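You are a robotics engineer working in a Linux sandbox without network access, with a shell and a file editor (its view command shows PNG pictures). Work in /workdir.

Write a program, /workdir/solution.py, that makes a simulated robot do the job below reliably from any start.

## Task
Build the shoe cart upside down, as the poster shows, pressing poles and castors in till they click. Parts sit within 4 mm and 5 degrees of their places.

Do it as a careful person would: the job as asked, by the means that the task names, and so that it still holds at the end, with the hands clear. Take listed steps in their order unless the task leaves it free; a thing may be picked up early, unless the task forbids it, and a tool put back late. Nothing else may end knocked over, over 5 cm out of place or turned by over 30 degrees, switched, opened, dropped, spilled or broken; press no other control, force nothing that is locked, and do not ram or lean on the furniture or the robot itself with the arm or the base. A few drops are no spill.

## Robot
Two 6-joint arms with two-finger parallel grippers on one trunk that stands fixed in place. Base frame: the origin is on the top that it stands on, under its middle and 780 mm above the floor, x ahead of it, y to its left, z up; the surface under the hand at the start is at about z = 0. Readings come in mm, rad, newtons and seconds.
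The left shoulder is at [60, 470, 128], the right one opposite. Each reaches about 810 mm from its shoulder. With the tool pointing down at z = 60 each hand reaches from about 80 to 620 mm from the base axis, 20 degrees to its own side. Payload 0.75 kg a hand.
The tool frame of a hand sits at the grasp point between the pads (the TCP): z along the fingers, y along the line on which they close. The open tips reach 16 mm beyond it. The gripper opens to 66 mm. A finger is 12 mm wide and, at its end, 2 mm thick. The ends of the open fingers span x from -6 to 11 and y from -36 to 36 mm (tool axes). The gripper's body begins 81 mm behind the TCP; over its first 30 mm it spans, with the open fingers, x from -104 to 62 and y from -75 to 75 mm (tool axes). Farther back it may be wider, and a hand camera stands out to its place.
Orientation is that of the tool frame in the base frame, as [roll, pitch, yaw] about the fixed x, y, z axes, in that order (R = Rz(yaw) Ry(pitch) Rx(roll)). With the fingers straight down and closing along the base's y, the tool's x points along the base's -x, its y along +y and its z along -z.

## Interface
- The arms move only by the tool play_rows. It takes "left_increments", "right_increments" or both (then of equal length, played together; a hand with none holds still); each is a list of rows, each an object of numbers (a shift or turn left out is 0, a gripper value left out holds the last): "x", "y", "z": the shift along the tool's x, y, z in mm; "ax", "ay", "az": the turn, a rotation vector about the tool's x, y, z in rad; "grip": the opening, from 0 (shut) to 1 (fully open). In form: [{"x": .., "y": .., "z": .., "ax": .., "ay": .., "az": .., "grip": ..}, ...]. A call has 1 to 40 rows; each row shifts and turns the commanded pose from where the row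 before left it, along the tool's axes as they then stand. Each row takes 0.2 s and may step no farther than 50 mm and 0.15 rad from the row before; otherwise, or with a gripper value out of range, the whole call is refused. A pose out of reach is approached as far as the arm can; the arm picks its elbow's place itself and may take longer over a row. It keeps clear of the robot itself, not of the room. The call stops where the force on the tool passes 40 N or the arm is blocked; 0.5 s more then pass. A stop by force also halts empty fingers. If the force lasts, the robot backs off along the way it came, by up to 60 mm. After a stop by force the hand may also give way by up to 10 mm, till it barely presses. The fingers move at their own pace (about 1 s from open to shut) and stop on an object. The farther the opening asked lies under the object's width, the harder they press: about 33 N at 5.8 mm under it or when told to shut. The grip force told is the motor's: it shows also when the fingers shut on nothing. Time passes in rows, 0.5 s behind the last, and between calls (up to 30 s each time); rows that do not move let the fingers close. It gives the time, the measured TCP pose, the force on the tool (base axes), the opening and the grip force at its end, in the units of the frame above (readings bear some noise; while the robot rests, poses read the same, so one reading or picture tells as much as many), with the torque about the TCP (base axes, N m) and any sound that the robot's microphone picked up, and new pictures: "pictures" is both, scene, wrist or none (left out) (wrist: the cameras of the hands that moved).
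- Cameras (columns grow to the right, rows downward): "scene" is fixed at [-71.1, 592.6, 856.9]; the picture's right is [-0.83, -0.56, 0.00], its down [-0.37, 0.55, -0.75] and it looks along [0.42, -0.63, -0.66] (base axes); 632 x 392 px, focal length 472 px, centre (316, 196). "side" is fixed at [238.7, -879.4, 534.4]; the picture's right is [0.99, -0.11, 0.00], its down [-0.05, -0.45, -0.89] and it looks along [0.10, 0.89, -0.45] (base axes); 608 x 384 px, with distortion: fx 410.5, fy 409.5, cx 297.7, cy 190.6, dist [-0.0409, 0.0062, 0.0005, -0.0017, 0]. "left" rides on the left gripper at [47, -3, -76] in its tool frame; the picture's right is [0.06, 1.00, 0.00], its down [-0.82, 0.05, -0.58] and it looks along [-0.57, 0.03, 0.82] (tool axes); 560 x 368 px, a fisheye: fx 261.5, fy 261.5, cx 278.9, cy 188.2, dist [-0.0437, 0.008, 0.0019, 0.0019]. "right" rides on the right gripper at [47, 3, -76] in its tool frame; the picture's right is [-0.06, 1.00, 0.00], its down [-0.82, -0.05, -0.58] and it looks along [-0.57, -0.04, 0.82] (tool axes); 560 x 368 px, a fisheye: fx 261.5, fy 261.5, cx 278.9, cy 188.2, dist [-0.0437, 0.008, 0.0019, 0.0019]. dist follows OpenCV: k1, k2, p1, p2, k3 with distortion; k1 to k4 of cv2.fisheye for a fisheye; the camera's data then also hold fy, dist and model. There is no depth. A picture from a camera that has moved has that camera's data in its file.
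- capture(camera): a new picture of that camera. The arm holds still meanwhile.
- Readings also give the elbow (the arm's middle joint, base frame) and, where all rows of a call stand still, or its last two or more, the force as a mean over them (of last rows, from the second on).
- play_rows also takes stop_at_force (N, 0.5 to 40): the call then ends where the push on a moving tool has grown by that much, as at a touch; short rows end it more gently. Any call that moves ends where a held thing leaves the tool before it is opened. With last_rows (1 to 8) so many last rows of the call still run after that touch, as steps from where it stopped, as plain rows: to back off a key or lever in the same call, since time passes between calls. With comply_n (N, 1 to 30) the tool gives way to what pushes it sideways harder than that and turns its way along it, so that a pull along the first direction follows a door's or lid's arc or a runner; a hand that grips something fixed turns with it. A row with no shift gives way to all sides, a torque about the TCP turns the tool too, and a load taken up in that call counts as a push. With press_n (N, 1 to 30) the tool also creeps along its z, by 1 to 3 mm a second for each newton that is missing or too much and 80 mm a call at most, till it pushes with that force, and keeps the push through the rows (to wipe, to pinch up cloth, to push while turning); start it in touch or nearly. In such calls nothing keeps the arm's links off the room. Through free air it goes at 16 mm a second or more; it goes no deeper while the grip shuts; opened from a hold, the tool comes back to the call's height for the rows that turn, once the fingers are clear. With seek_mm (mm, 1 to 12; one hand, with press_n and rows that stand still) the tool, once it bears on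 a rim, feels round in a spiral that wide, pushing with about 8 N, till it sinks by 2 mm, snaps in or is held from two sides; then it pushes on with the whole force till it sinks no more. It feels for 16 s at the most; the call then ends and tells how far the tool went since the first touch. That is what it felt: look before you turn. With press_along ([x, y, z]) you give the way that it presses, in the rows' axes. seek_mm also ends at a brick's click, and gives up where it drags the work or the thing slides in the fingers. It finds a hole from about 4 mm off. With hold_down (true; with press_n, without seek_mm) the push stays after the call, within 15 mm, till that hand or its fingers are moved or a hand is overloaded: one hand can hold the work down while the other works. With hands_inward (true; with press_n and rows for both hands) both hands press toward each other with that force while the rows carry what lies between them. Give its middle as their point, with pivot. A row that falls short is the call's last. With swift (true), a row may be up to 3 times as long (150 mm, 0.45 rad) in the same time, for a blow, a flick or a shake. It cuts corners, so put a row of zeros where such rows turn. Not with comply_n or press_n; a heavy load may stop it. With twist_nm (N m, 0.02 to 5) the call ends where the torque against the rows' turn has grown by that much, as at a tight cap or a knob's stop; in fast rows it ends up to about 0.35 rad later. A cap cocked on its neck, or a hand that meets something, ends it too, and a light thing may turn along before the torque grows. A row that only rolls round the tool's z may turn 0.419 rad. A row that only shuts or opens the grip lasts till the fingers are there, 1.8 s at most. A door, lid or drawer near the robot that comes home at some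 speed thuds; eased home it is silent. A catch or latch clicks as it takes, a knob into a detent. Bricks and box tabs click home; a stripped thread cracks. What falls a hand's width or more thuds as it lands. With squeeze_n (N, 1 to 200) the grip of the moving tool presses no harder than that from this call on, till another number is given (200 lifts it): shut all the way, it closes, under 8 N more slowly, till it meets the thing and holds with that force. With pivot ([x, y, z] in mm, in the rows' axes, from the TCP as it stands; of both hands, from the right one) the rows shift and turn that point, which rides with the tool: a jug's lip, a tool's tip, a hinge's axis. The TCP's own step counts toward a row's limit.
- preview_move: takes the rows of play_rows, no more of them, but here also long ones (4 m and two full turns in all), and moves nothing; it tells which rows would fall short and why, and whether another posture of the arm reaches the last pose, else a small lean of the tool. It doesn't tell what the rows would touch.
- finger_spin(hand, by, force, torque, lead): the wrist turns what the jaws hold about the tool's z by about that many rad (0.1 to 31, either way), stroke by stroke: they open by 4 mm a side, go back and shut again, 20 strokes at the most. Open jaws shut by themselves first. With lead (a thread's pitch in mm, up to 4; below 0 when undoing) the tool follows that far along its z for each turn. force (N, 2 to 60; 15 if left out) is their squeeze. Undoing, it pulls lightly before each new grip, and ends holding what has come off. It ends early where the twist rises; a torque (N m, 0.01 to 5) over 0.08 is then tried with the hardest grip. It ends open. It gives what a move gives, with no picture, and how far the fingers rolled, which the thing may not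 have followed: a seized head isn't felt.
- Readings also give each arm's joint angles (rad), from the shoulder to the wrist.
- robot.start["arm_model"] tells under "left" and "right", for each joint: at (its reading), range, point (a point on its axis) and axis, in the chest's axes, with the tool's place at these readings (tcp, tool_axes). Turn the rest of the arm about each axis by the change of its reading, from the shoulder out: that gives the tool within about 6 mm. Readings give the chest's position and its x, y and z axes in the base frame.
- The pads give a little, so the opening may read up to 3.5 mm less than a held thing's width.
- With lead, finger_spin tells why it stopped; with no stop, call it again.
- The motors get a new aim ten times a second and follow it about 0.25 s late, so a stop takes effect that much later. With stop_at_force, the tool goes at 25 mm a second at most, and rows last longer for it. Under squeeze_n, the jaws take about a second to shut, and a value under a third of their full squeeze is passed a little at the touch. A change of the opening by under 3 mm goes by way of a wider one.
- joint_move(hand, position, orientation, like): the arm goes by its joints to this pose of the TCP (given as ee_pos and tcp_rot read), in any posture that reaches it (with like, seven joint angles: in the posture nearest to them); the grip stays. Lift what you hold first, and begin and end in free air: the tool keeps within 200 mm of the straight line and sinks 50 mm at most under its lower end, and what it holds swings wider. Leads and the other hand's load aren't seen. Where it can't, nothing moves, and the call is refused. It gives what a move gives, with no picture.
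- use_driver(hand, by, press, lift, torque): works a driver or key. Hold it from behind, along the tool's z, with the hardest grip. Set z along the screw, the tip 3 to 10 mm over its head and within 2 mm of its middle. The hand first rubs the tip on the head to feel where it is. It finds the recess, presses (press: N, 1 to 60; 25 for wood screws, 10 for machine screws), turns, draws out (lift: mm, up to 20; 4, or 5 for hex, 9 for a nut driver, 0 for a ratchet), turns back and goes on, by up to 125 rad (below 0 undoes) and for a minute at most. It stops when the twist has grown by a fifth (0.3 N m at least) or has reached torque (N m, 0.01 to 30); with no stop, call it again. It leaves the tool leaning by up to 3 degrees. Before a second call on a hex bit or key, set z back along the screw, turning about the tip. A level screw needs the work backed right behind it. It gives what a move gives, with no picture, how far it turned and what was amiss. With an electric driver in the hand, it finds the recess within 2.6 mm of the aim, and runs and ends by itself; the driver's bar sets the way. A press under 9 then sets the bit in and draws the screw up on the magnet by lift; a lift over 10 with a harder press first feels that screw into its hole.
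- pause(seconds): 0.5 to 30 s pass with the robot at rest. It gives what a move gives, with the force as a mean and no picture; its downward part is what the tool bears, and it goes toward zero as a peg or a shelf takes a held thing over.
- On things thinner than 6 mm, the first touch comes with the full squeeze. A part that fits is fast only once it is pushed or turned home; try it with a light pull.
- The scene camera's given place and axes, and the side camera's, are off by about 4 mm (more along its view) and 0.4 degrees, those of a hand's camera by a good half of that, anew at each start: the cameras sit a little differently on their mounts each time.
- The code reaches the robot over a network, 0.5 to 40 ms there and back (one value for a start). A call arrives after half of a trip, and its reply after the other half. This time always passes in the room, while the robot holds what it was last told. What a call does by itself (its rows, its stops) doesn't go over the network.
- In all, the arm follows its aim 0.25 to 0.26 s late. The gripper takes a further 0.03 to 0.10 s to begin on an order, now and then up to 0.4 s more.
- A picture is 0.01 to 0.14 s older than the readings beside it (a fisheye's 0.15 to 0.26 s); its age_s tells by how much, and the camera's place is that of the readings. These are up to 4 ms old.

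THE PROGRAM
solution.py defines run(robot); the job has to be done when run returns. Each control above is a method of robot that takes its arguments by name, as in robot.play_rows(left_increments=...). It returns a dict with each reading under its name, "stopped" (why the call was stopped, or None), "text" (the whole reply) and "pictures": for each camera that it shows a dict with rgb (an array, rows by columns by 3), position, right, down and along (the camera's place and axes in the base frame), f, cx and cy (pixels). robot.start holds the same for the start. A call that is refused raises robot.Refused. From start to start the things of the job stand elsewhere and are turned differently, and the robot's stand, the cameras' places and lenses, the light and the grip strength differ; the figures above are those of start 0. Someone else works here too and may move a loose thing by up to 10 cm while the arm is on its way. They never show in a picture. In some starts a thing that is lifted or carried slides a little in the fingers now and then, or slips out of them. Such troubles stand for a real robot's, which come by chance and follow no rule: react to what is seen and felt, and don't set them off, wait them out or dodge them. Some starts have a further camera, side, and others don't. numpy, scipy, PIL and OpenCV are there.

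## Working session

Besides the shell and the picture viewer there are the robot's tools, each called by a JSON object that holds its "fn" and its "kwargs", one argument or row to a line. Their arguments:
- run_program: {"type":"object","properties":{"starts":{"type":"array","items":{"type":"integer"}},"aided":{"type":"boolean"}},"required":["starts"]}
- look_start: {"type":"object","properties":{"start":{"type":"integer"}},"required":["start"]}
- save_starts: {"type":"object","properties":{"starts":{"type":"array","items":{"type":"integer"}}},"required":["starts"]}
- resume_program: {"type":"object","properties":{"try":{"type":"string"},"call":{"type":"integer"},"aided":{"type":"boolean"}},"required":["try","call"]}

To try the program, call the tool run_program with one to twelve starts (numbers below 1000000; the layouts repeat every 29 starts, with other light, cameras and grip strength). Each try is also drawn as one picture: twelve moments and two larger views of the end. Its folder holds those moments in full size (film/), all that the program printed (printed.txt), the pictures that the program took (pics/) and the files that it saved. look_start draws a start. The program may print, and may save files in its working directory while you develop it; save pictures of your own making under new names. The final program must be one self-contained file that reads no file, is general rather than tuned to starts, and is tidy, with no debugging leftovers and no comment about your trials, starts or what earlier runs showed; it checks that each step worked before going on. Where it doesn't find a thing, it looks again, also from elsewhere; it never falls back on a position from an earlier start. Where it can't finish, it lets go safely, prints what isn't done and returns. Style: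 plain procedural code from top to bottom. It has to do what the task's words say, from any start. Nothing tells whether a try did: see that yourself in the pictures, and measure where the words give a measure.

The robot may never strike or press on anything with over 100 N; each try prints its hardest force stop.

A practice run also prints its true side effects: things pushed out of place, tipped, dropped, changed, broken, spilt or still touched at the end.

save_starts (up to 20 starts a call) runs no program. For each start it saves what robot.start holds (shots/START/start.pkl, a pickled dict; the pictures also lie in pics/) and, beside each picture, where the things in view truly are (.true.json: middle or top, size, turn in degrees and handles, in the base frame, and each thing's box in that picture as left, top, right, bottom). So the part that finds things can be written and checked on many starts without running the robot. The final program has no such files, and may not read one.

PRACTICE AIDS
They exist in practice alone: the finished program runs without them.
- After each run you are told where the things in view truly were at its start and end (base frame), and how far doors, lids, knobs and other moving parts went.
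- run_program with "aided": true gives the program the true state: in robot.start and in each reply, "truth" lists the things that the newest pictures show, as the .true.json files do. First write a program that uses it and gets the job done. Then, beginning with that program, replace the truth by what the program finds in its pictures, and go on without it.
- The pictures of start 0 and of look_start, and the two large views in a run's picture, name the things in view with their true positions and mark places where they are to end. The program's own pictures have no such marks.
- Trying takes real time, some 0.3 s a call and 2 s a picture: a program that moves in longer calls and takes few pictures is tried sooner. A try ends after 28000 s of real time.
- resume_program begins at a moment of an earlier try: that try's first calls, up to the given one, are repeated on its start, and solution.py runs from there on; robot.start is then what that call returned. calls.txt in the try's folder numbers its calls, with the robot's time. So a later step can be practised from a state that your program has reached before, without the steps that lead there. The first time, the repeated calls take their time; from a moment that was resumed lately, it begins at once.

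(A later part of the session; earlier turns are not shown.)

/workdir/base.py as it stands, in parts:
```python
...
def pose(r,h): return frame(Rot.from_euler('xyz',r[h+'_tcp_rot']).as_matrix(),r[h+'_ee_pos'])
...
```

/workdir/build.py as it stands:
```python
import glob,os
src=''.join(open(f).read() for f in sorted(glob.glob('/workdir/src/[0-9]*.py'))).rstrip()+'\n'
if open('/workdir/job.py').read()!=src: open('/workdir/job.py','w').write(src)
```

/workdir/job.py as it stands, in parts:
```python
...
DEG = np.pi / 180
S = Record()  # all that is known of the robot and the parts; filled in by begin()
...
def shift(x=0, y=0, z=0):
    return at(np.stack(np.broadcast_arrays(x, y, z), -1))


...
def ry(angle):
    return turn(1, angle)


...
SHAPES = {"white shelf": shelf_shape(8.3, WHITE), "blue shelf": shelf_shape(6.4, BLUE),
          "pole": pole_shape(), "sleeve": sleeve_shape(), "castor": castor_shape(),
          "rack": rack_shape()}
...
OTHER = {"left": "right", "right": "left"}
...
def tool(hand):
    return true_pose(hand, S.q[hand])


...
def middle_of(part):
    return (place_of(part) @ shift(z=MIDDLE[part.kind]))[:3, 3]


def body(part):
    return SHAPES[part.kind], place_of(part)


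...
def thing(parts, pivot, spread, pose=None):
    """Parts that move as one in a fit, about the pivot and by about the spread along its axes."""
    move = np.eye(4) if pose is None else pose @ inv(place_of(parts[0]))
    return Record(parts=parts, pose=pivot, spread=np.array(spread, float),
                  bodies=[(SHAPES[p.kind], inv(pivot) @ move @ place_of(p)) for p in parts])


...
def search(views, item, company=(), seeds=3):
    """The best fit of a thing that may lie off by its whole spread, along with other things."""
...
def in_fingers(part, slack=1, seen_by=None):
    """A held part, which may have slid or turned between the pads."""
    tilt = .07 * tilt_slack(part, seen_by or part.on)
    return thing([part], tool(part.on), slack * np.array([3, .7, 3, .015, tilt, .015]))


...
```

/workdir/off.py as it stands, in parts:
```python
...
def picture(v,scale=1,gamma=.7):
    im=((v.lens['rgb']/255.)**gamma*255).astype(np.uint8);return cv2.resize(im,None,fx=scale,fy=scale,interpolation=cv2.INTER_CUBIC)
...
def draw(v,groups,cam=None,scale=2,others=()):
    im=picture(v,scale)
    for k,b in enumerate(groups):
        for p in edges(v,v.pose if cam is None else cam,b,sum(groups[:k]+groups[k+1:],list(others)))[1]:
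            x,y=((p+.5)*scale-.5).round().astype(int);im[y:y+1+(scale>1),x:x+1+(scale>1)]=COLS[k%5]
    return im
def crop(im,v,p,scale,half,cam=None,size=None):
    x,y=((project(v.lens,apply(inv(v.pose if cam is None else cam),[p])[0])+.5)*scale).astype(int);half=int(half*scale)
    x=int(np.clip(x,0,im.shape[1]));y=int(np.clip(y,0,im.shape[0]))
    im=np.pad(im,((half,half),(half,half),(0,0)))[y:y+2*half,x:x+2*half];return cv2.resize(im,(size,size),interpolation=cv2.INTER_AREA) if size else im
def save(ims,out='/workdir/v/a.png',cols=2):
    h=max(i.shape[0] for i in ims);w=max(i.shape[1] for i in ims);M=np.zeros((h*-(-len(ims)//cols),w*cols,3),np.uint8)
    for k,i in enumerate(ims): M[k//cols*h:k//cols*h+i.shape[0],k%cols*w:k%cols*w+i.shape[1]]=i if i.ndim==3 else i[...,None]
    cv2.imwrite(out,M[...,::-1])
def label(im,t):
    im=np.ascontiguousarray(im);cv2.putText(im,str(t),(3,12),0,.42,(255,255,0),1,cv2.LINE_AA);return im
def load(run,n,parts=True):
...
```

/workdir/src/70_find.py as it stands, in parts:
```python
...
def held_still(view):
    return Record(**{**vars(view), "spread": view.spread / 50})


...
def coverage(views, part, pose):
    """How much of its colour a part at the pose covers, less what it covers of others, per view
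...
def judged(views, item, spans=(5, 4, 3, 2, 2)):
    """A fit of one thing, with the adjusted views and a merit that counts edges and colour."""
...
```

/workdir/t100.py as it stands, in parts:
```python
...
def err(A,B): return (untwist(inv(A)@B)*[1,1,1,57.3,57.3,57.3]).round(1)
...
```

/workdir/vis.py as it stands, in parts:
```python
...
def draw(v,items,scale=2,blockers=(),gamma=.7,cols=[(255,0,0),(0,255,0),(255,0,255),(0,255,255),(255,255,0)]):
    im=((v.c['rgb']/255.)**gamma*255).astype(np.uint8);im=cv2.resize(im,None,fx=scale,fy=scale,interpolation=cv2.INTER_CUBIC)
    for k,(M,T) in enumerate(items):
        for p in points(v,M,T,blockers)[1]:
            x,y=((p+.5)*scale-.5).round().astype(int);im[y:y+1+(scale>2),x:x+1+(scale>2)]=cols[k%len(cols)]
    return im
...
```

```bash
cd /workdir; sed -i 's/y:y+1+(scale>2),x:x+1+(scale>2)/y:y+1+(scale>1),x:x+1+(scale>1)/' off.py; python t100.py 036_start52 right 3 75 100;  grep -v TEXT runs/036_start52/out.txt | sed -n 176,250p | cut -c1-170
```

```text
75 own search [ 0.1 -0.1  0.1  0.1 -0.4  0.1] [0.48] tight [0.45]
  off [ 5.89  0.96 18.1 ] pose change [-0.1 -0.1  0.1  0.1 -0.5  0. ]
100 own search [ 0.2 -0.1  0.1  0.  -0.   0. ] [0.49] tight [0.48]
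  off [ 3.71 -5.07 31.07] pose change [-0.1 -0.1  0.  -0.  -0.2  0. ]
[440 1417s]   < sight v112 off [6.7 1.3 6.8] tilt [-0.6 -0.4] local [-4.4  4.1 -5.1] doubt 0.16 sc [0.6, 0.57]
[444 1431s]   < poise off [0.4 0.4 7.6] tilt [0.2 0.1]
[447 1436s]   < sight v114 off [2.3 1.  7.9] tilt [0.2 0. ] local [-4.7  3.9 -5.2] doubt 0.03 sc [0.56, 0.59]
[449 1443s]   < poise off [0.6 0.3 8.3] tilt [-0.2 -0. ]
[459 1469s]   < press height 6.39 [6.2 2.7] F [-1.  -2.1 -2.6] 24.1/2 19.0/1 13.2/1 9.8/4 9.3/7 8.8/11 7.2/15 6.5/20 6.4/20 6.2/-3
[463 1480s]   < sight v116 off [-5.3 -1.8 16.7] tilt [2.3 0.5] local [-2.3  6.5 -8.4] doubt 0.54 sc [0.55, 0.58]
[466 1491s]   < poise off [-0.4 -1.   9.9] tilt [-0.1 -0. ]
[469 1496s]   < sight v118 off [-5.  -3.7 -6.1] tilt [2.6 1.6] local [-5.1  5.6  4.9] doubt 0.37 sc [0.44, 0.5]
[472 1508s]   < poise off [-0.5  0.4  8.4] tilt [0.2 0.1]
[475 1512s]   < sight v120 off [-6.2 -1.6 -7.3] tilt [2.8 1.6] local [-5.3  5.7  7.5] doubt 0.97 sc [0.3, 0.52]
[478 1523s]   < poise off [-0.5  0.2  6. ] tilt [ 0.  -0.1]
[481 1528s]   < sight v122 off [-6.8 -2.4 -1.8] tilt [1.2 0.8] local [-3.3  6.   1.7] doubt 0.51 sc [0.21, 0.5]
[484 1538s]   < poise off [-0.6 -1.   8.2] tilt [-0.  -0.1]
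[493 1559s]   < press height 3.17 [4.9 1.3] F [ 0.2  2.2 -1.3] 22.4/1 16.8/1 9.5/2 3.9/2 3.3/6 3.0/11 3.5/16 3.2/18 3.3/-1
[497 1567s]   < sight v124 off [-8.5 -3.4 21. ] tilt [1.4 0.7] local [ -1.    6.5 -11.1] doubt 0.63 sc [0.24, 0.59]
[499 1575s]   < poise off [-0.4 -0.5  8.7] tilt [ 0.1 -0. ]
[502 1580s]   ! sight the pole or its seat is not seen
[502 1580s]  ! insert the pole or its seat is not seen
[502 1580s] ! fit_next the pole or its seat is not seen
trying again: the pole or its seat is not seen
[503 1583s] > fit_next pole [3]
[503 1583s]  > find_again white shelf
[506 1595s]  < find_again [382.   -7.6   0.5]
[506 1595s]  > put_down pole
[506 1595s]  ! put_down no place to lay the pole down
[506 1595s] ! fit_next no place to lay the pole down
trying again: no place to lay the pole down
[507 1600s] > fit_next pole [3]
[509 1603s]  < look_in_hand v128 0.53 [ 29.2  -3.8   0.    3.9 -17.2   0.9] gap 14.5
[509 1603s]  > insert pole right 3 w15 [  7.   4. 168.] z[ 0.8  0.1 -0.6]
[512 1621s]   RESIDUAL left 10.54
[516 1628s]   < sight v130 off [-11.6   5.8  54.8] tilt [ 0.7 -0.3] local [ 10.6  -2.7 -25.7] doubt 1.74 sc [0.43, 0.68]
[519 1639s]   < poise off [0.6 0.3 9.7] tilt [ 0. -0.]
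[522 1644s]   ! sight the pole or its seat is not seen
[522 1644s]  ! insert the pole or its seat is not seen
[522 1644s] ! fit_next the pole or its seat is not seen
trying again: the pole or its seat is not seen
[523 1647s] > fit_next pole [3]
[523 1647s]  > find_again white shelf
[526 1656s]  < find_again [380.7  -6.8  -1.3]
[528 1662s]  < look_in_hand v134 0.58 [ 33.4  -2.8  -3.5   4.1 -15.4   1.8] gap 14.5
[528 1662s]  > insert pole right 3 w15 [  5.   3. 174.] z[ 0.8  0.1 -0.6]
[535 1690s]   < sight v136 off [-10.9   0.7  44. ] tilt [ 0.1 -0.4] local [ 10.2   0.1 -16.4] doubt 0.52 sc [0.43, 0.4]
[536 1694s]   < poise off [-0.3 -0.6  6.7] tilt [0.  0.4]
[539 1699s]   ! sight the pole or its seat is not seen
[539 1699s]  ! insert the pole or its seat is not seen
[539 1699s] ! fit_next the pole or its seat is not seen
trying again: the pole or its seat is not seen
[540 1701s] > fit_next pole [3]
[540 1701s]  > find_again white shelf
[543 1712s]  < find_again [382.1  -6.   -1.7]
[545 1717s]  < look_in_hand v140 0.5 [ 36.3  -3.1  -1.6   3.1 -10.8   1.2] gap 14.5
[545 1717s]  > hand_over pole right 5.32
[550 1736s]   < look_in_hand v141 0.43 [ 39.9  -4.9   1.6   0.4 -30.   -5.8] gap 14.5
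[553 1748s]   locate v142 0.45 0.44 [  5.1  -5.4  42.5  -1.2 -19.3   0.2]
[558 1762s]   locate v143 0.34 0.37 [-1.  -0.3 69.5 -0.5 -2.2 -0.2]
[559 1766s]   arrived [-0.9 -0.8  1.   0.2 -0.   0.1]
[559 1766s]   closed in [-0.9 -0.8  1.   0.2 -0.   0.1]
[560 1768s]    shut left 7.0
[562 1772s]   ! grasp the left hand did not get hold of the pole
[562 1772s]  ! hand_over the left hand did not get hold of the pole
[562 1772s] ! fit_next the left hand did not get hold of the pole
trying again: the left hand did not get hold of the pole
[563 1774s] > fit_next pole [3]
[565 1777s]  < look_in_hand v144 0.42 [ 39.3  -5.5   1.2   0.3 -29.3  -4.5] gap 14.5
[565 1777s]  > insert pole right 3 w15 [ 12.   6. 177.] z[ 0.7 -0.  -0.8]
[573 1807s]   < sight v146 off [-5.7  0.6 60. ] tilt [0.4 0.2] local [  3.9  -0.9 -30.9] doubt 0.44 sc [0.52, 0.26]
[576 1817s]   < poise off [-1.  -0.9  7.5] tilt [0.1 0.1]
[579 1822s]   < sight v148 off [ 0.9 -2.6 -3.5] tilt [-0.2  0.1] local [  2.5   0.7 -20.2] doubt 0.31 sc [0.49, 0.47]
[583 1835s]   < poise off [-1.   0.6  8.6] tilt [0.2 0. ]
[589 1848s]   < press height 27.35 [7.  4.4] F [-0.7  4.   1.8] 28.3/9 28.3/9 27.2/15 27.1/15 27.3/19 27.0/2
[593 1855s]   < sight v150 off [2.3 4.5 5.6] tilt [-1.1 -1. ] local [  5.8   1.8 -18.9] doubt 1.63 sc [0.24, 0.58]
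[595 1862s]   < poise off [ 0.8 -0.1  8. ] tilt [-0.3 -0.1]
[598 1867s]   ! sight the pole or its seat is not seen
[598 1867s]  ! insert the pole or its seat is not seen
```

View /workdir/v/a.png

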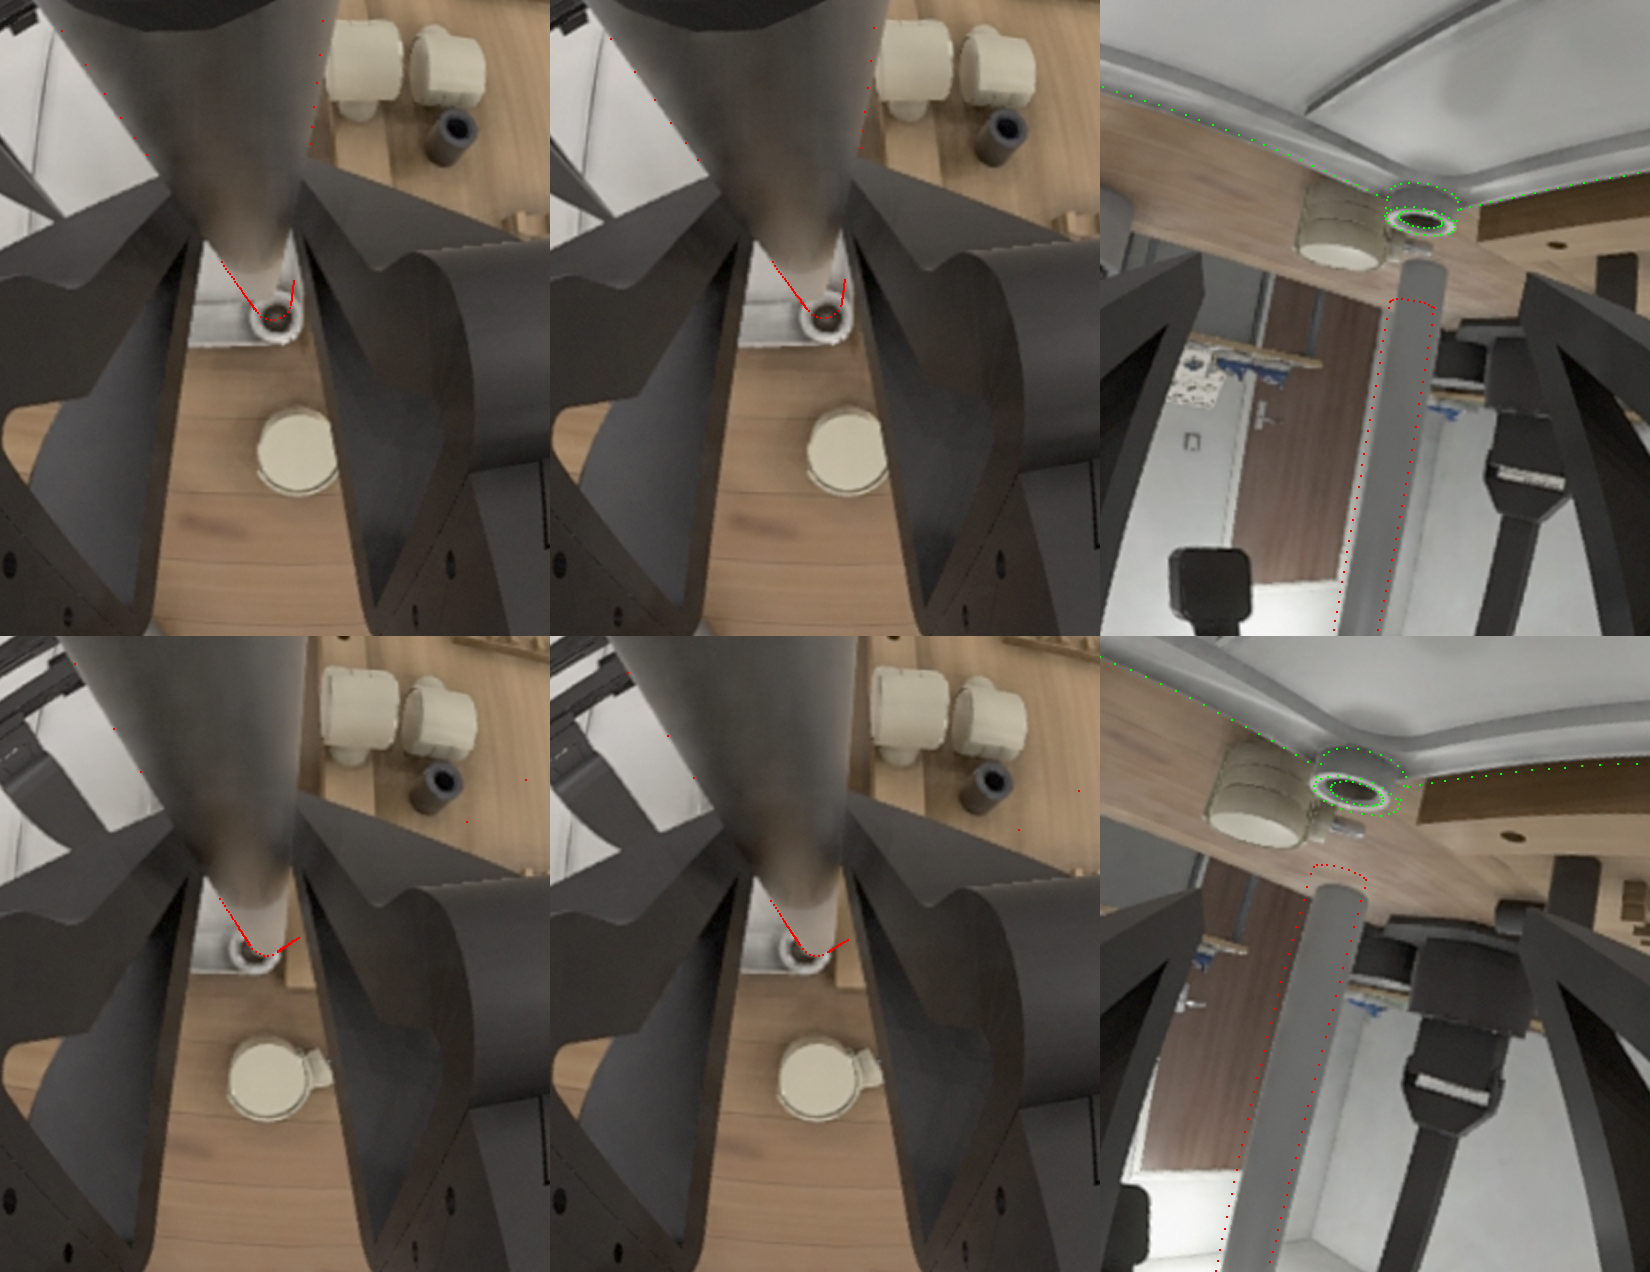

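```bash
cd /workdir; sed -n 400,445p runs/036_start48/out.txt | cut -c1-170; echo ======; sed -n 362,392p runs/036_start71/out.txt | grep -v "step push"| cut -c1-170;  sed -n 432,458p runs/036_start71/out.txt | grep -v "step push"| cut -c1-170; echo ...; sed -n 505,545p runs/036_start71/out.txt | cut -c1-150
```

```text
[717 2218s]  > insert castor right 1 w35 [-1. -0. 48.] z[ 1.  -0.   0.2]
[721 2250s]   RESIDUAL left 10.76
[725 2256s]   < sight v162 off [ 0.3  3.5 32.9] tilt [-0.  -0.7] local [-0.5 -4.  -3.2] doubt 0.27 sc [0.56, 0.5]
[726 2260s]   < poise off [-0.5  0.5  8.3] tilt [-0.1 -0.1]
[729 2265s]   < sight v164 off [-2.4  5.5  6.7] tilt [-0.2 -0.1] local [ 0.7 -8.4 -1.4] doubt 0.2 sc [0.56, 0.46]
[732 2280s]   < poise off [-0.8  0.5  9.2] tilt [-0.2 -0. ]
[735 2284s]   < sight v166 off [-1.6  0.6  7.7] tilt [0.1 0.2] local [ 0.9 -8.3 -0.8] doubt 0.72 sc [0.58, 0.51]
[739 2303s]   < poise off [-0.6  0.4  8.1] tilt [0.3 0. ]
[740 2306s]       step push 0 gap 34.4 F [1.2 0.8 0.7]
[741 2308s]       step push 0 gap 34.4 F [1.2 1.2 1.7]
[742 2312s]       step push 0 gap 34.4 F [1.  0.9 1.2]
[743 2314s]       step push 0 gap 34.4 F [1.4 2.2 2.9]
[744 2318s]       step push 4 gap 34.4 F [-0.4 -0.4  9.5]
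[745 2321s]       step push 4 gap 34.4 F [1.4 1.8 9.8]
[746 2325s]       step push 8 gap 34.4 F [-0.3  1.7 12.7]
[747 2329s]       step push 12 gap 34.4 F [ 1.8  1.9 19.2]
[748 2335s]   < press height -0.02 [-2.6  2.6] F [4.1 1.6 0.8] 13.2/1 9.4/2 1.7/1 1.4/3 0.3/10 -0.4/10 -0.0/13 -0.0/19 -0.2/1
[748 2335s]   NOCLICK 1
[749 2338s]   eased up
[750 2344s]       step push 0 gap 34.4 F [1.1 0.2 2.2]
[751 2347s]       step push 0 gap 34.4 F [1.4 1.6 3.5]
[752 2349s]       step push 0 gap 34.4 F [0.4 0.5 4. ]
[753 2352s]       step push 4 gap 34.4 F [-0.8  0.5  9.4]
[754 2356s]       step push 8 gap 34.4 F [-2.   0.  12.7]
[755 2361s]       step push 12 gap 34.4 F [-2.2 -0.5 15.8]
[756 2367s]   < press height -0.21 [-4.4  4.9] F [1.  0.5 0.4] 2.8/2 1.2/4 0.6/4 0.7/9 0.7/13 -0.2/16 -1.0/0
[756 2367s]   NOCLICK 2
[757 2370s]   eased up
[758 2372s]   HEARD ['heard: thud']
[758 2372s]   opened; lunge [0.1 0.  0.9]
[759 2374s]   HEARD ['heard: thud']
[759 2374s]   shut right 0.0
[762 2377s]   < is_seen v167 True 0.82
[762 2377s]  ! insert the castor slipped out of the right hand
[762 2377s] ! fit_next the castor slipped out of the right hand
trying again: the castor slipped out of the right hand
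[763 2379s] > fit_next castor [1, 2, 3]
[763 2381s]  > survey ['castor'] [ 536.8 -111.   368. ]
[770 2406s]   > inspect castor [514.8  73.9 322.9]
[776 2429s]   < inspect v171 None
[777 2435s]   RESIDUAL right 10.35
[785 2467s]   > inspect castor [363.9  -6.8 359.3]
[791 2485s]   < inspect v175 None
[792 2490s]   RESIDUAL right 8.08
[795 2503s]   > inspect castor [682.2 173.3  60.6]
[796 2514s]    RESIDUAL left 8.45
======
[647 2063s]   rss 334
[647 2063s]  < insert white [336.3   6.7   0.1] 0.17
[647 2063s] CHECKPOINT state_647.pkl
[647 2063s] < fit_next None
[647 2063s] > fit_next castor [1, 2, 3]
[647 2066s]  > pick castor@[ 212. -174.   54.] tilt 6 right w35 [ 0.  0. 48.] z[ 0.9  0.  -0.5] cost 0.0 wider 0.0
[653 2084s]   locate v153 0.58 0.57 [ 0.7  5.5 57.1 -0.2 -2.3  3.2]
[656 2089s]   locate v154 0.6 0.59 [-0.5 -0.8 37.7  0.  -5.  -1.5]
[657 2091s]   arrived [-0.3 -1.4 -1.4  0.3  0.3 -0.2]
[657 2091s]   closed in [-0.3 -1.4 -1.4  0.3  0.3 -0.2]
[658 2094s]    shut right 34.3
[658 2094s]   < grasp right 34.3
[661 2101s]   < look_in_hand v155 0.38 [-1.9  1.  -3.  -0.1  5.8 -0.5] gap 34.3
[661 2101s]  < pick gap 34.3
[661 2101s]  > insert castor right 1 w35 [-3. -1. 48.] z[ 0.9 -0.  -0.4]
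[661 2101s]   RESIDUAL left 7.64
[664 2136s]   RESIDUAL left 11.71
[668 2142s]   ! sight the castor or its seat is not seen
[670 2145s]   < is_seen v158 True 0.86
[670 2145s]  ! insert the castor or its seat is not seen
[670 2145s] ! fit_next the castor or its seat is not seen
trying again: the castor or its seat is not seen
[671 2148s] > fit_next castor [1, 2, 3]
[671 2148s]  > find_again white shelf
[674 2158s]  < find_again [338.7   2.1   0.9]
[676 2168s]  < look_in_hand v160 0.44 [ -0.    0.1 -16.3   0.7   5.7   0.1] gap 34.3
[676 2168s]  > insert castor right 1 w35 [-14.  -0.  56.] z[ 0.9  0.  -0.4]
[677 2179s]   RESIDUAL left 10.65
[683 2199s]   < sight v162 off [-4.9 -9.5 47.1] tilt [-0.9 -0.9] local [  5.8   7.1 -11.1] doubt 1.25 sc [0.18, 0.58]
[685 2206s]   < poise off [-0.5  0.1  8.4] tilt [0.2 0.1]
[688 2211s]   < sight v164 off [ 1.6 -1.8  9.8] tilt [1.5 1.6] local [  2.8   8.3 -12.9] doubt 1.54 sc [0.4, 0.49]
[764 2424s]   < press height 6.39 [ 1.7 -3.7] F [-0.4  0.5 -0.1] 12.9/2 10.4/2 5.3/4 4.5/3 5.1/6 6.5/7 6.4/10 5.5/-0
[765 2426s]   eased up
[769 2434s]   < sight v182 off [ 2.3  7.5 15.3] tilt [-4.1 -5.4] local [ 1.7 -1.4 -3.9] doubt 0.29 sc [0.31, 0.45]
[772 2447s]   < poise off [-0.8 -0.2  6.6] tilt [ 0.1 -0.3]
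[775 2451s]   < sight v184 off [ -0.3 -10.3   7.6] tilt [2.8 3.7] local [-3.1  2.  -2.3] doubt 1.56 sc [0.37, 0.55]
[776 2456s]   < poise off [-0.2 -0.8  8.4] tilt [-0.2 -0.3]
[779 2461s]   ! sight the castor or its seat is not seen
[781 2465s]   < is_seen v187 True 0.8
[781 2465s]  ! insert the castor or its seat is not seen
[781 2465s] ! fit_next the castor or its seat is not seen
trying again: the castor or its seat is not seen
[782 2468s] > fit_next castor [1, 2, 3]
[782 2468s]  > find_again white shelf
[785 2479s]  < find_again [342.7   6.8  -2.6]
[787 2491s]  < look_in_hand v189 0.37 [-2.3  0.4 -1.7  0.9 13.6  0.3] gap 34.4
[787 2491s]  > hand_over castor right 5.9
[792 2520s]   < look_in_hand v190 0.35 [-0.8  0.2 -8.4 -0.8 -1.   1.7] gap 34.4
[795 2533s]   locate v191 0.61 0.61 [  3.8  -6.6  43.4   0.2 -20.4   0.7]
[799 2544s]   locate v192 0.59 0.59 [-2.4 -3.1 46.1  0.5  7.2  1.1]
[803 2554s]   locate v193 0.65 0.65 [ 0.4 -2.8 27.2 -1.1 -6.6 -0. ]
[804 2556s]   arrived [ 1.7  0.4  0.2 -0.   0.3  0.2]
...
[880 2752s]   < sight v209 off [ 0.1  3.  30.8] tilt [1.2 4.2] local [-0.9 -0.9  0.4] doubt 0.18 sc [0.44, 0.62]
[881 2756s]   < poise off [0.4 0.9 9.1] tilt [-0.1 -0.1]
[884 2761s]   < sight v211 off [4.2 0.8 9.8] tilt [0.3 0.7] local [-5.1 -0.8 -0.4] doubt 0.32 sc [0.54, 0.64]
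[887 2770s]   < poise off [-0.3 -0.1  5.9] tilt [0.1 0. ]
[888 2772s]       step push 0 gap 34.2 F [-0.2  7.6  1.9]
[889 2775s]       step push 0 gap 34.2 F [0.5 7.8 2.4]
[890 2777s]       step push 0 gap 34.2 F [-0.2  8.   2.5]
[891 2781s]       step push 4 gap 34.2 F [1.1 7.8 4.5]
[892 2784s]       step push 4 gap 34.2 F [1.6 8.4 7.8]
[893 2787s]       step push 8 gap 34.2 F [1.3 6.9 9. ]
[894 2791s]       step push 12 gap 34.2 F [ 2.5  6.3 12.5]
[895 2795s]   < press height 0.51 [ 1.9 -1.4] F [ 0.6 -0.1 -0.2] 10.4/2 2.4/2 1.8/2 0.3/4 -0.0/8 0.7/9 0.5/12 1.2/-0
[895 2795s]   NOCLICK 1
[896 2797s]   eased up
[897 2801s]       step push 0 gap 34.2 F [-0.1  0.3 -1.2]
[898 2804s]       step push 4 gap 34.2 F [ 0.7 -2.  -1.5]
[899 2807s]       step push 8 gap 34.2 F [ 0.4 -4.9 -0.7]
[900 2809s]       step push 8 gap 34.2 F [ 0.1 -2.1  1.4]
[901 2813s]    HEARD ['heard: snap']
[901 2813s]       step push 12 gap 34.2 F [-0.2  0.7  6. ]
[902 2816s]       step push 9 gap 34.2 F [-0.4  1.2  4.1]
[902 2816s]   < press height 0.67 [ 3.6 -3.5] F [-0.4  1.2  4.1] 4.5/-1 4.2/-2 3.1/-1 2.9/1 0.7/6 0.8/4
[903 2819s]   HEARD ['heard: pop']
[903 2819s]   opened; lunge [0. 0. 0.]
[904 2821s]   shut right 34.2
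[905 2826s]       step push 0 gap 34.2 F [-0.1  3.5  1. ]
[906 2830s]       step push 4 gap 34.2 F [ 0.2  0.1 -0.4]
[907 2834s]       step push 8 gap 34.2 F [ 1.  -3.4  0.3]
[908 2837s]    HEARD ['heard: snap']
[908 2837s]       step push 12 gap 34.2 F [-0.7  0.   6.8]
[909 2840s]       step push 9 gap 34.2 F [-0.5  0.9  4.3]
[909 2840s]   < press height 0.3 [ 4.6 -3.1] F [-0.5  0.9  4.3] 2.3/1 2.5/-0 1.5/0 0.3/7 -0.8/4
[910 2842s]   opened; lunge [-0. -0. -0.]
[911 2843s]   rss 334
[911 2843s]  < insert white [340.3   7.1  -2.6] 0.06
[911 2843s] CHECKPOINT state_911.pkl
[911 2843s] < fit_next None
[911 2843s] > fit_next castor [3]
[911 2844s]  > pick castor@[ 143. -212.   27.] tilt 51 right w35 [ 1.  0. 48.] z[ 0.6  0.  -0.8] cost 0.0 wider 0.0
[912 2848s]   RESIDUAL left 9.77
[916 2857s]   locate v212 0.68 0.68 [ 1.3  2.9 55.1  1.4 -5.3  0.5]
```

```bash
cd /workdir; cat > t102.py <<'E'
from off import *
import sys
ims=[]
for a in sys.argv[1:]:
    if 'start' in a: run=a;continue
    v=load(run,int(a));ps=[p for p in S.parts if p.was in OTHER]
    pt=middle_of(ps[0]) if ps else pt
    im=draw(v,[[body(p)] for p in ps],scale=2) if ps else picture(v,2)
    ims.append(label(crop(im,v,pt-[0,0,15],2,130,size=400),a+v.camera))
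save(ims,cols=4)
E
python t102.py 036_start48 165 166 167 163 036_start71 154 155 156 157 160 177 178 181
```

```text
(no output)
```

View /workdir/v/a.png

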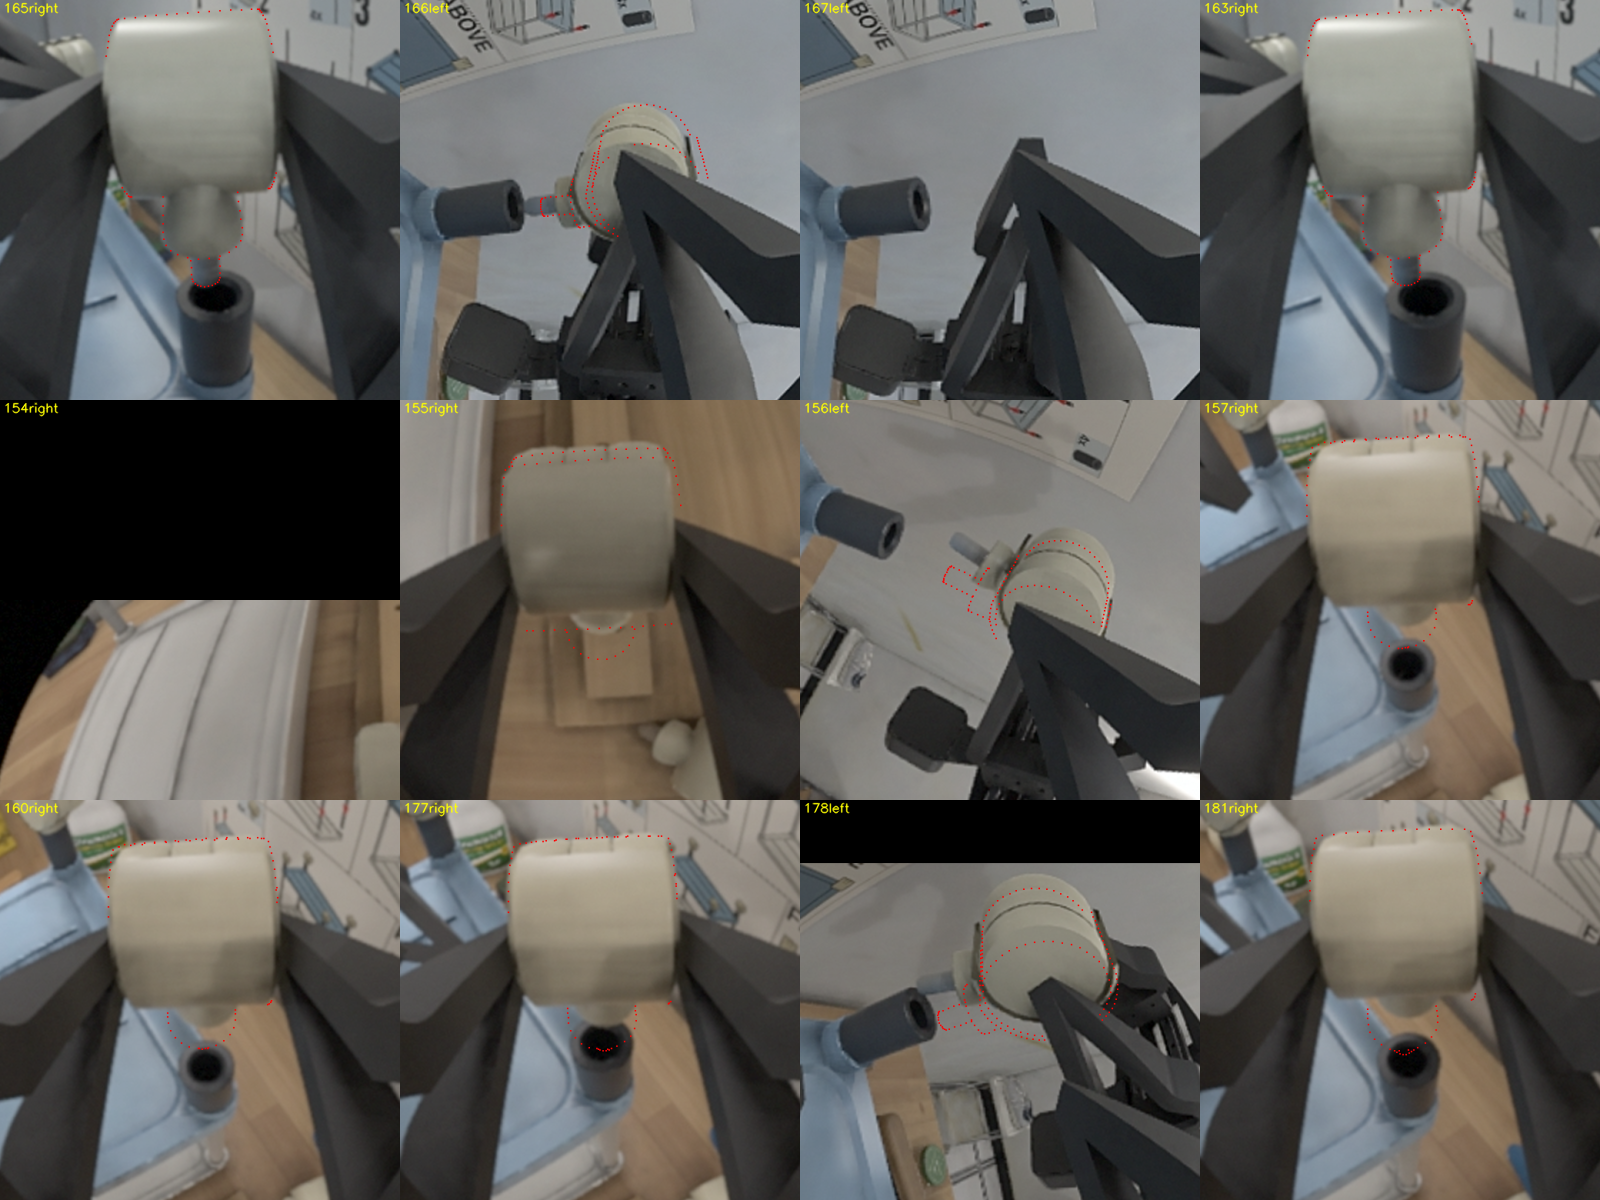

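```bash
cd /workdir; python - <<'E'
import glob,re
n=0
for f in sorted(glob.glob('runs/03[2-6]*/out.txt')):
    cur=None
    for l in open(f):
        if '> insert castor' in l: cur=[l.split('castor')[1].strip()+' |']
        elif cur:
            if '< sight' in l and cur[-1]!='S': cur.append('S')
            if 'HEARD' in l: cur.append(l.split('heard: ')[1].strip("']\n"))
            if '< press' in l: cur.append('P'+re.sub(r' +',' ',l.split('height ')[1].split(' F ')[0]))
            if ' shut ' in l: cur.append('REGRASP')
            if '< insert' in l or '! insert' in l:
                n+=1
                if sum(c[0]=='P' for c in cur)>1: print(f[5:-8],*cur,'FAIL' if '!' in l else '')
                cur=None
print(n)
E
```

```text
032_start32 left 0 w35 [-4.  0. 49.] z[ 1.  -0.  -0.1] | S P1.57 [-0.6 2.6] S P-2.92 [-1.2 1.4] S P3.27 [ 0.7 -0.1] thud 
032_start36 right 1 w35 [ 0. -0. 46.] z[ 1.   0.  -0.1] | S P0.19 [-4.4 0. ] S P0.95 [-2.9 1. ] S snap P1.08 [-0.6 0.5] 
032_start39 right 3 w35 [ 3. -1. 49.] z[-0.4 -0.  -0.9] | S P1.6 [ 0.5 -2.3] S P1.48 [ 0.1 -0.6] S snap P1.72 [-0.6 0.3] 
033_start37 left 0 w35 [ 0.  0. 43.] z[0.9 0.  0.5] | S snap pop P1.64 [1.1 1.9] snap S pop P-8.04 [1.2 2. ] S FAIL
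034_start29 right 1 w35 [-2. -1. 44.] z[ 1.   0.  -0.1] | S snap P3.53 [1. 0.2] pop REGRASP snap P2.55 [ 1.3 -0. ] 
034_start29 right 2 w35 [-1.  1. 47.] z[ 0.8 -0.  -0.5] | S snap pop P1.45 [-1.9 -1.4] REGRASP snap P1.45 [-3.4 -0.2] 
034_start31 right 1 w35 [-1. -0. 46.] z[ 1.   0.  -0.2] | S snap pop P2.51 [-2.5 1.4] thud REGRASP P-7.87 [-0.7 0.3] FAIL
034_start35 right 2 w35 [-13.   1.  55.] z[ 0.9  0.  -0.5] | S P4.56 [-2.4 -1.1] REGRASP snap P3.37 [-1.9 -1.6] 
034_start35 right 3 w35 [-3. -0. 46.] z[ 0.8  0.  -0.6] | S snap pop P0.42 [ 0.3 -0.4] REGRASP snap P0.64 [-0.5 -0.4] 
034_start42 right 1 w35 [-4.  0. 49.] z[ 0.9 -0.1 -0.4] | S snap pop P2.12 [ 1.8 -3.2] REGRASP snap P2.81 [ 0.9 -6.7] 
034_start42 right 3 w35 [ 3. -1. 48.] z[-0.3  0.  -0.9] | S P2.24 [ 0.6 -1.1] thud REGRASP P-1.27 [-0.3 -1.3] REGRASP P-7.2 [-0.1 -0.7] FAIL
035_start44 right 2 w35 [-5. -0. 54.] z[ 0.9 -0.  -0.4] | S snap pop P1.47 [-3.8 -1.6] snap pop snap P4.21 [-6. -0.8] 
036_start48 right 1 w35 [-1. -0. 48.] z[ 1.  -0.   0.2] | S P-0.02 [-2.6 2.6] P-0.21 [-4.4 4.9] thud thud REGRASP FAIL
036_start71 right 1 w35 [-14.  -0.  56.] z[ 0.9  0.  -0.4] | S P14.87 [ 0.6 -3.8] S P19.05 [ 0.1 -2.4] S P20.49 [-1.3 -1.8] S P6.39 [ 1.7 -3.7] S FAIL
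036_start71 right 2 w35 [-1. -0. 52.] z[ 0.9 -0.  -0.5] | S P0.51 [ 1.9 -1.4] snap P0.67 [ 3.6 -3.5] pop REGRASP snap P0.3 [ 4.6 -3.1] 
109
```

```bash
cd /workdir; grep -n -A16 "^def fits_round\|^def coverage\|^def judged\|^def loose" src/70_find.py | cut -d- -f2- | head -90; cat > t103.py <<'E'
from t100 import *
ims=[]
for n in (155,160,189):
    v=held_still(load('036_start71',n));hand='right'
    part=next(p for p in S.parts if p.was==hand);part.on,part.pose=hand,inv(tool(hand))@part.pose;S.held[hand]=part
    P0=part.pose.copy();res=[]
    for a in range(-50,51,10):
        part.pose=P0@shift(11.7,0,46)@ry(a*DEG)@shift(-11.7,0,-46)
        f=search([v],in_fingers(part));j=judged([v],thing([part],tool(hand),[.1]*3+[.001]*3,f.places[0]),(2,))
        res.append((j.merit,f));print(n,a,err(P0,inv(tool(hand))@f.places[0]),f.scores.round(2),round(j.merit,2),round(coverage([v],part,f.places[0]),1))
    f=max(res,key=lambda r:r[0])[1]
    ims.append(crop(draw(v,[[(SHAPES['castor'],f.places[0])]]),v,middle_of(part),2,130,size=400))
save(ims,cols=3)
E
python t103.py
```

```text
164:def coverage(views, part, pose):
    """How much of its colour a part at the pose covers, less what it covers of others, per view
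    in cm^2. Where other parts of its kind are known to be, nothing counts."""
    form, total = SHAPES[part.kind], 0
    for view in views:
        local = inv(view.pose) @ pose
        if ("cover", form.colour) not in view.fields:
            cover = np.clip(5 * likeness(view, form.colour) - 1, -1, 1) * open_area(view)
            twins = [inv(view.pose) @ place_of(p) for p in of_kind(part.kind) if p is not part]
            for T in [T for T in twins if T[2, 3] > 70]:
                cover[silhouette(view.lens, form.solids, T, 3)] = 0
            view.fields["cover", form.colour] = cover
        inside = silhouette(view.lens, form.solids[:3], local, 0)
        pixel = norm(apply(local, [form.solids[0].middle])) / view.lens["f"]
        total += view.fields["cover", form.colour][inside].sum() * pixel ** 2
    return total / 100 / len(views)

-
182:def judged(views, item, spans=(5, 4, 3, 2, 2)):
    """A fit of one thing, with the adjusted views and a merit that counts edges and colour."""
    found = fit(views, [item], spans)
    found.views = [with_pose(view, T) for view, T in zip(views, found.cameras)]
    suits = agreement(found.views, with_pose(item, found.poses[0]), np.eye(4)[None])[0]
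    found.merit = (found.scores[0] + suits) / 2
    return found


191:def loose(part, pose, slack=6, turn=.15):
    """A part that may lie off the pose every way."""
    spread = {"pole": (slack, slack, 2 * slack, turn / 3, turn / 3, 1e-4),
              "sleeve": (slack, slack, slack, turn, turn, 1e-4)}.get(part.kind, np.repeat([slack, turn], 3))
    return thing([part], pose @ shift(z=MIDDLE[part.kind]), spread, pose)


198:def fits_round(part, drum, views):
    """Fits of a small part in the likeliest ways in which it can be turned with its drum at that pose."""
    turns = grid((0, 180), steps(0, 345, 15)) * DEG if part.kind == "castor" else np.zeros((1, 2))
    poses = drum @ rx(turns[:, 0]) @ rz(turns[:, 1]) @ inv(DRUMS[part.kind][1])
    suits = np.array([coverage(views, part, T) - 9 * (T[2, 3] < -10) for T in poses])
    return [judged(views, loose(part, T)) for T in poses[(-suits).argsort()[:8]]]


def recognise(part, spot, views):
    """The best fit of a small part however it lies near the spot, and its lead over other poses."""
    fits = [f for drum in find_drum(part, spot, views)[:2] for f in fits_round(part, drum.poses[0], drum.views)]
    outline = np.array([f.tally[..., 1].sum() + 1 for f in fits])
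    ranks = np.array([(f.merit - .4) * length / outline.mean() + coverage(f.views, part, f.places[0]) / 20
                      for f, length in zip(fits, outline)])
    best = fits[ranks.argmax()]
    unlike = [norm(untwist(inv(best.places[0]) @ f.places[0])[3:]) > 25 * DEG for f in fits]
    best.lead = ranks.max() - ranks[unlike].max(initial=0) if part.kind == "castor" else 1
155 -50 [ 44.9   0.3   3.1  -0.3 -49.2  -0.3] [0.39] 0.63 11.1
155 -40 [ 36.6   0.7  -1.6   0.1 -37.6  -0.4] [0.31] 0.49 11.2
155 -30 [ 27.    1.1  -4.4   0.6 -25.8   0.8] [0.32] 0.49 11.1
155 -20 [13.4  1.1 -4.8  0.6 -9.4  0.5] [0.38] 0.53 11.6
155 -10 [11.8 -0.5 -4.7 -0.8 -8.   0.3] [0.39] 0.56 11.5
155 0 [-0.8  1.5 -0.3  0.7  5.9  0.2] [0.39] 0.57 10.0
155 10 [-2.   0.5  0.1 -0.2  7.7  1.3] [0.38] 0.54 9.9
155 20 [-16.6  -0.1   6.4  -0.9  23.9   0.2] [0.35] 0.48 7.8
155 30 [-26.8   0.7  16.1   0.1  40.1   0.6] [0.32] 0.49 6.8
155 40 [-27.7   0.8  17.6  -0.2  42.5  -0.5] [0.32] 0.51 6.8
155 50 [-31.5   1.   25.1   0.2  52.8   0.2] [0.31] 0.47 6.9
160 -50 [ 47.8   0.3  13.5   0.7 -62.2  -0.5] [0.44] 0.61 13.1
160 -40 [ 38.   -0.6   5.9  -0.9 -47.2  -0. ] [0.38] 0.53 12.9
160 -30 [ 21.4  -0.6  -0.8  -0.5 -25.4  -0.3] [0.35] 0.47 13.1
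160 -20 [ 11.8  -1.8  -1.4  -1.5 -14.1   0. ] [0.46] 0.59 13.4
160 -10 [ 11.7  -2.1  -1.5  -1.8 -14.    0.2] [0.46] 0.59 13.4
160 0 [-0.3 -0.   0.1 -0.   0.2  0. ] [0.43] 0.53 12.4
160 10 [-13.4  -1.2   3.7  -1.2  14.6   0. ] [0.41] 0.48 10.7
160 20 [-25.9  -1.6  11.6  -1.2  29.8   1.1] [0.35] 0.48 8.9
160 30 [-26.9  -1.5  14.3  -1.6  35.9   0. ] [0.37] 0.5 10.0
160 40 [-32.   -1.4  21.4  -1.8  46.   -0.5] [0.34] 0.45 9.8
160 50 [-34.5  -1.2  25.2  -1.4  50.8  -0.1] [0.33] 0.43 9.4
189 -50 [ 45.6  -0.9  11.   -0.2 -57.1  -1.1] [0.34] 0.52 13.3
189 -40 [ 27.3  -0.4   0.5  -0.1 -31.6  -1.3] [0.28] 0.41 13.3
189 -30 [ 16.2   0.1  -0.8   0.  -18.6  -0.7] [0.36] 0.5 13.4
189 -20 [ 16.2  -2.1  -2.1  -1.6 -17.1   0.1] [0.42] 0.54 13.8
189 -10 [ 16.2  -1.7  -2.3  -1.2 -17.   -0.4] [0.41] 0.54 13.9
189 0 [-0.9  0.   0.4 -0.1  0.4 -0. ] [0.35] 0.44 11.8
189 10 [-14.7   0.6   4.5   0.3  16.   -0.7] [0.34] 0.45 10.1
189 20 [-22.2   0.1   9.9  -0.5  27.2  -1.6] [0.35] 0.51 9.9
189 30 [-22.4   0.7  10.9   0.   31.4  -0.6] [0.34] 0.5 10.6
189 40 [-29.6   2.   19.1   1.3  43.8  -0.8] [0.33] 0.45 10.1
189 50 [-35.1   0.2  28.7  -0.5  54.7  -1.4] [0.29] 0.38 9.9
```

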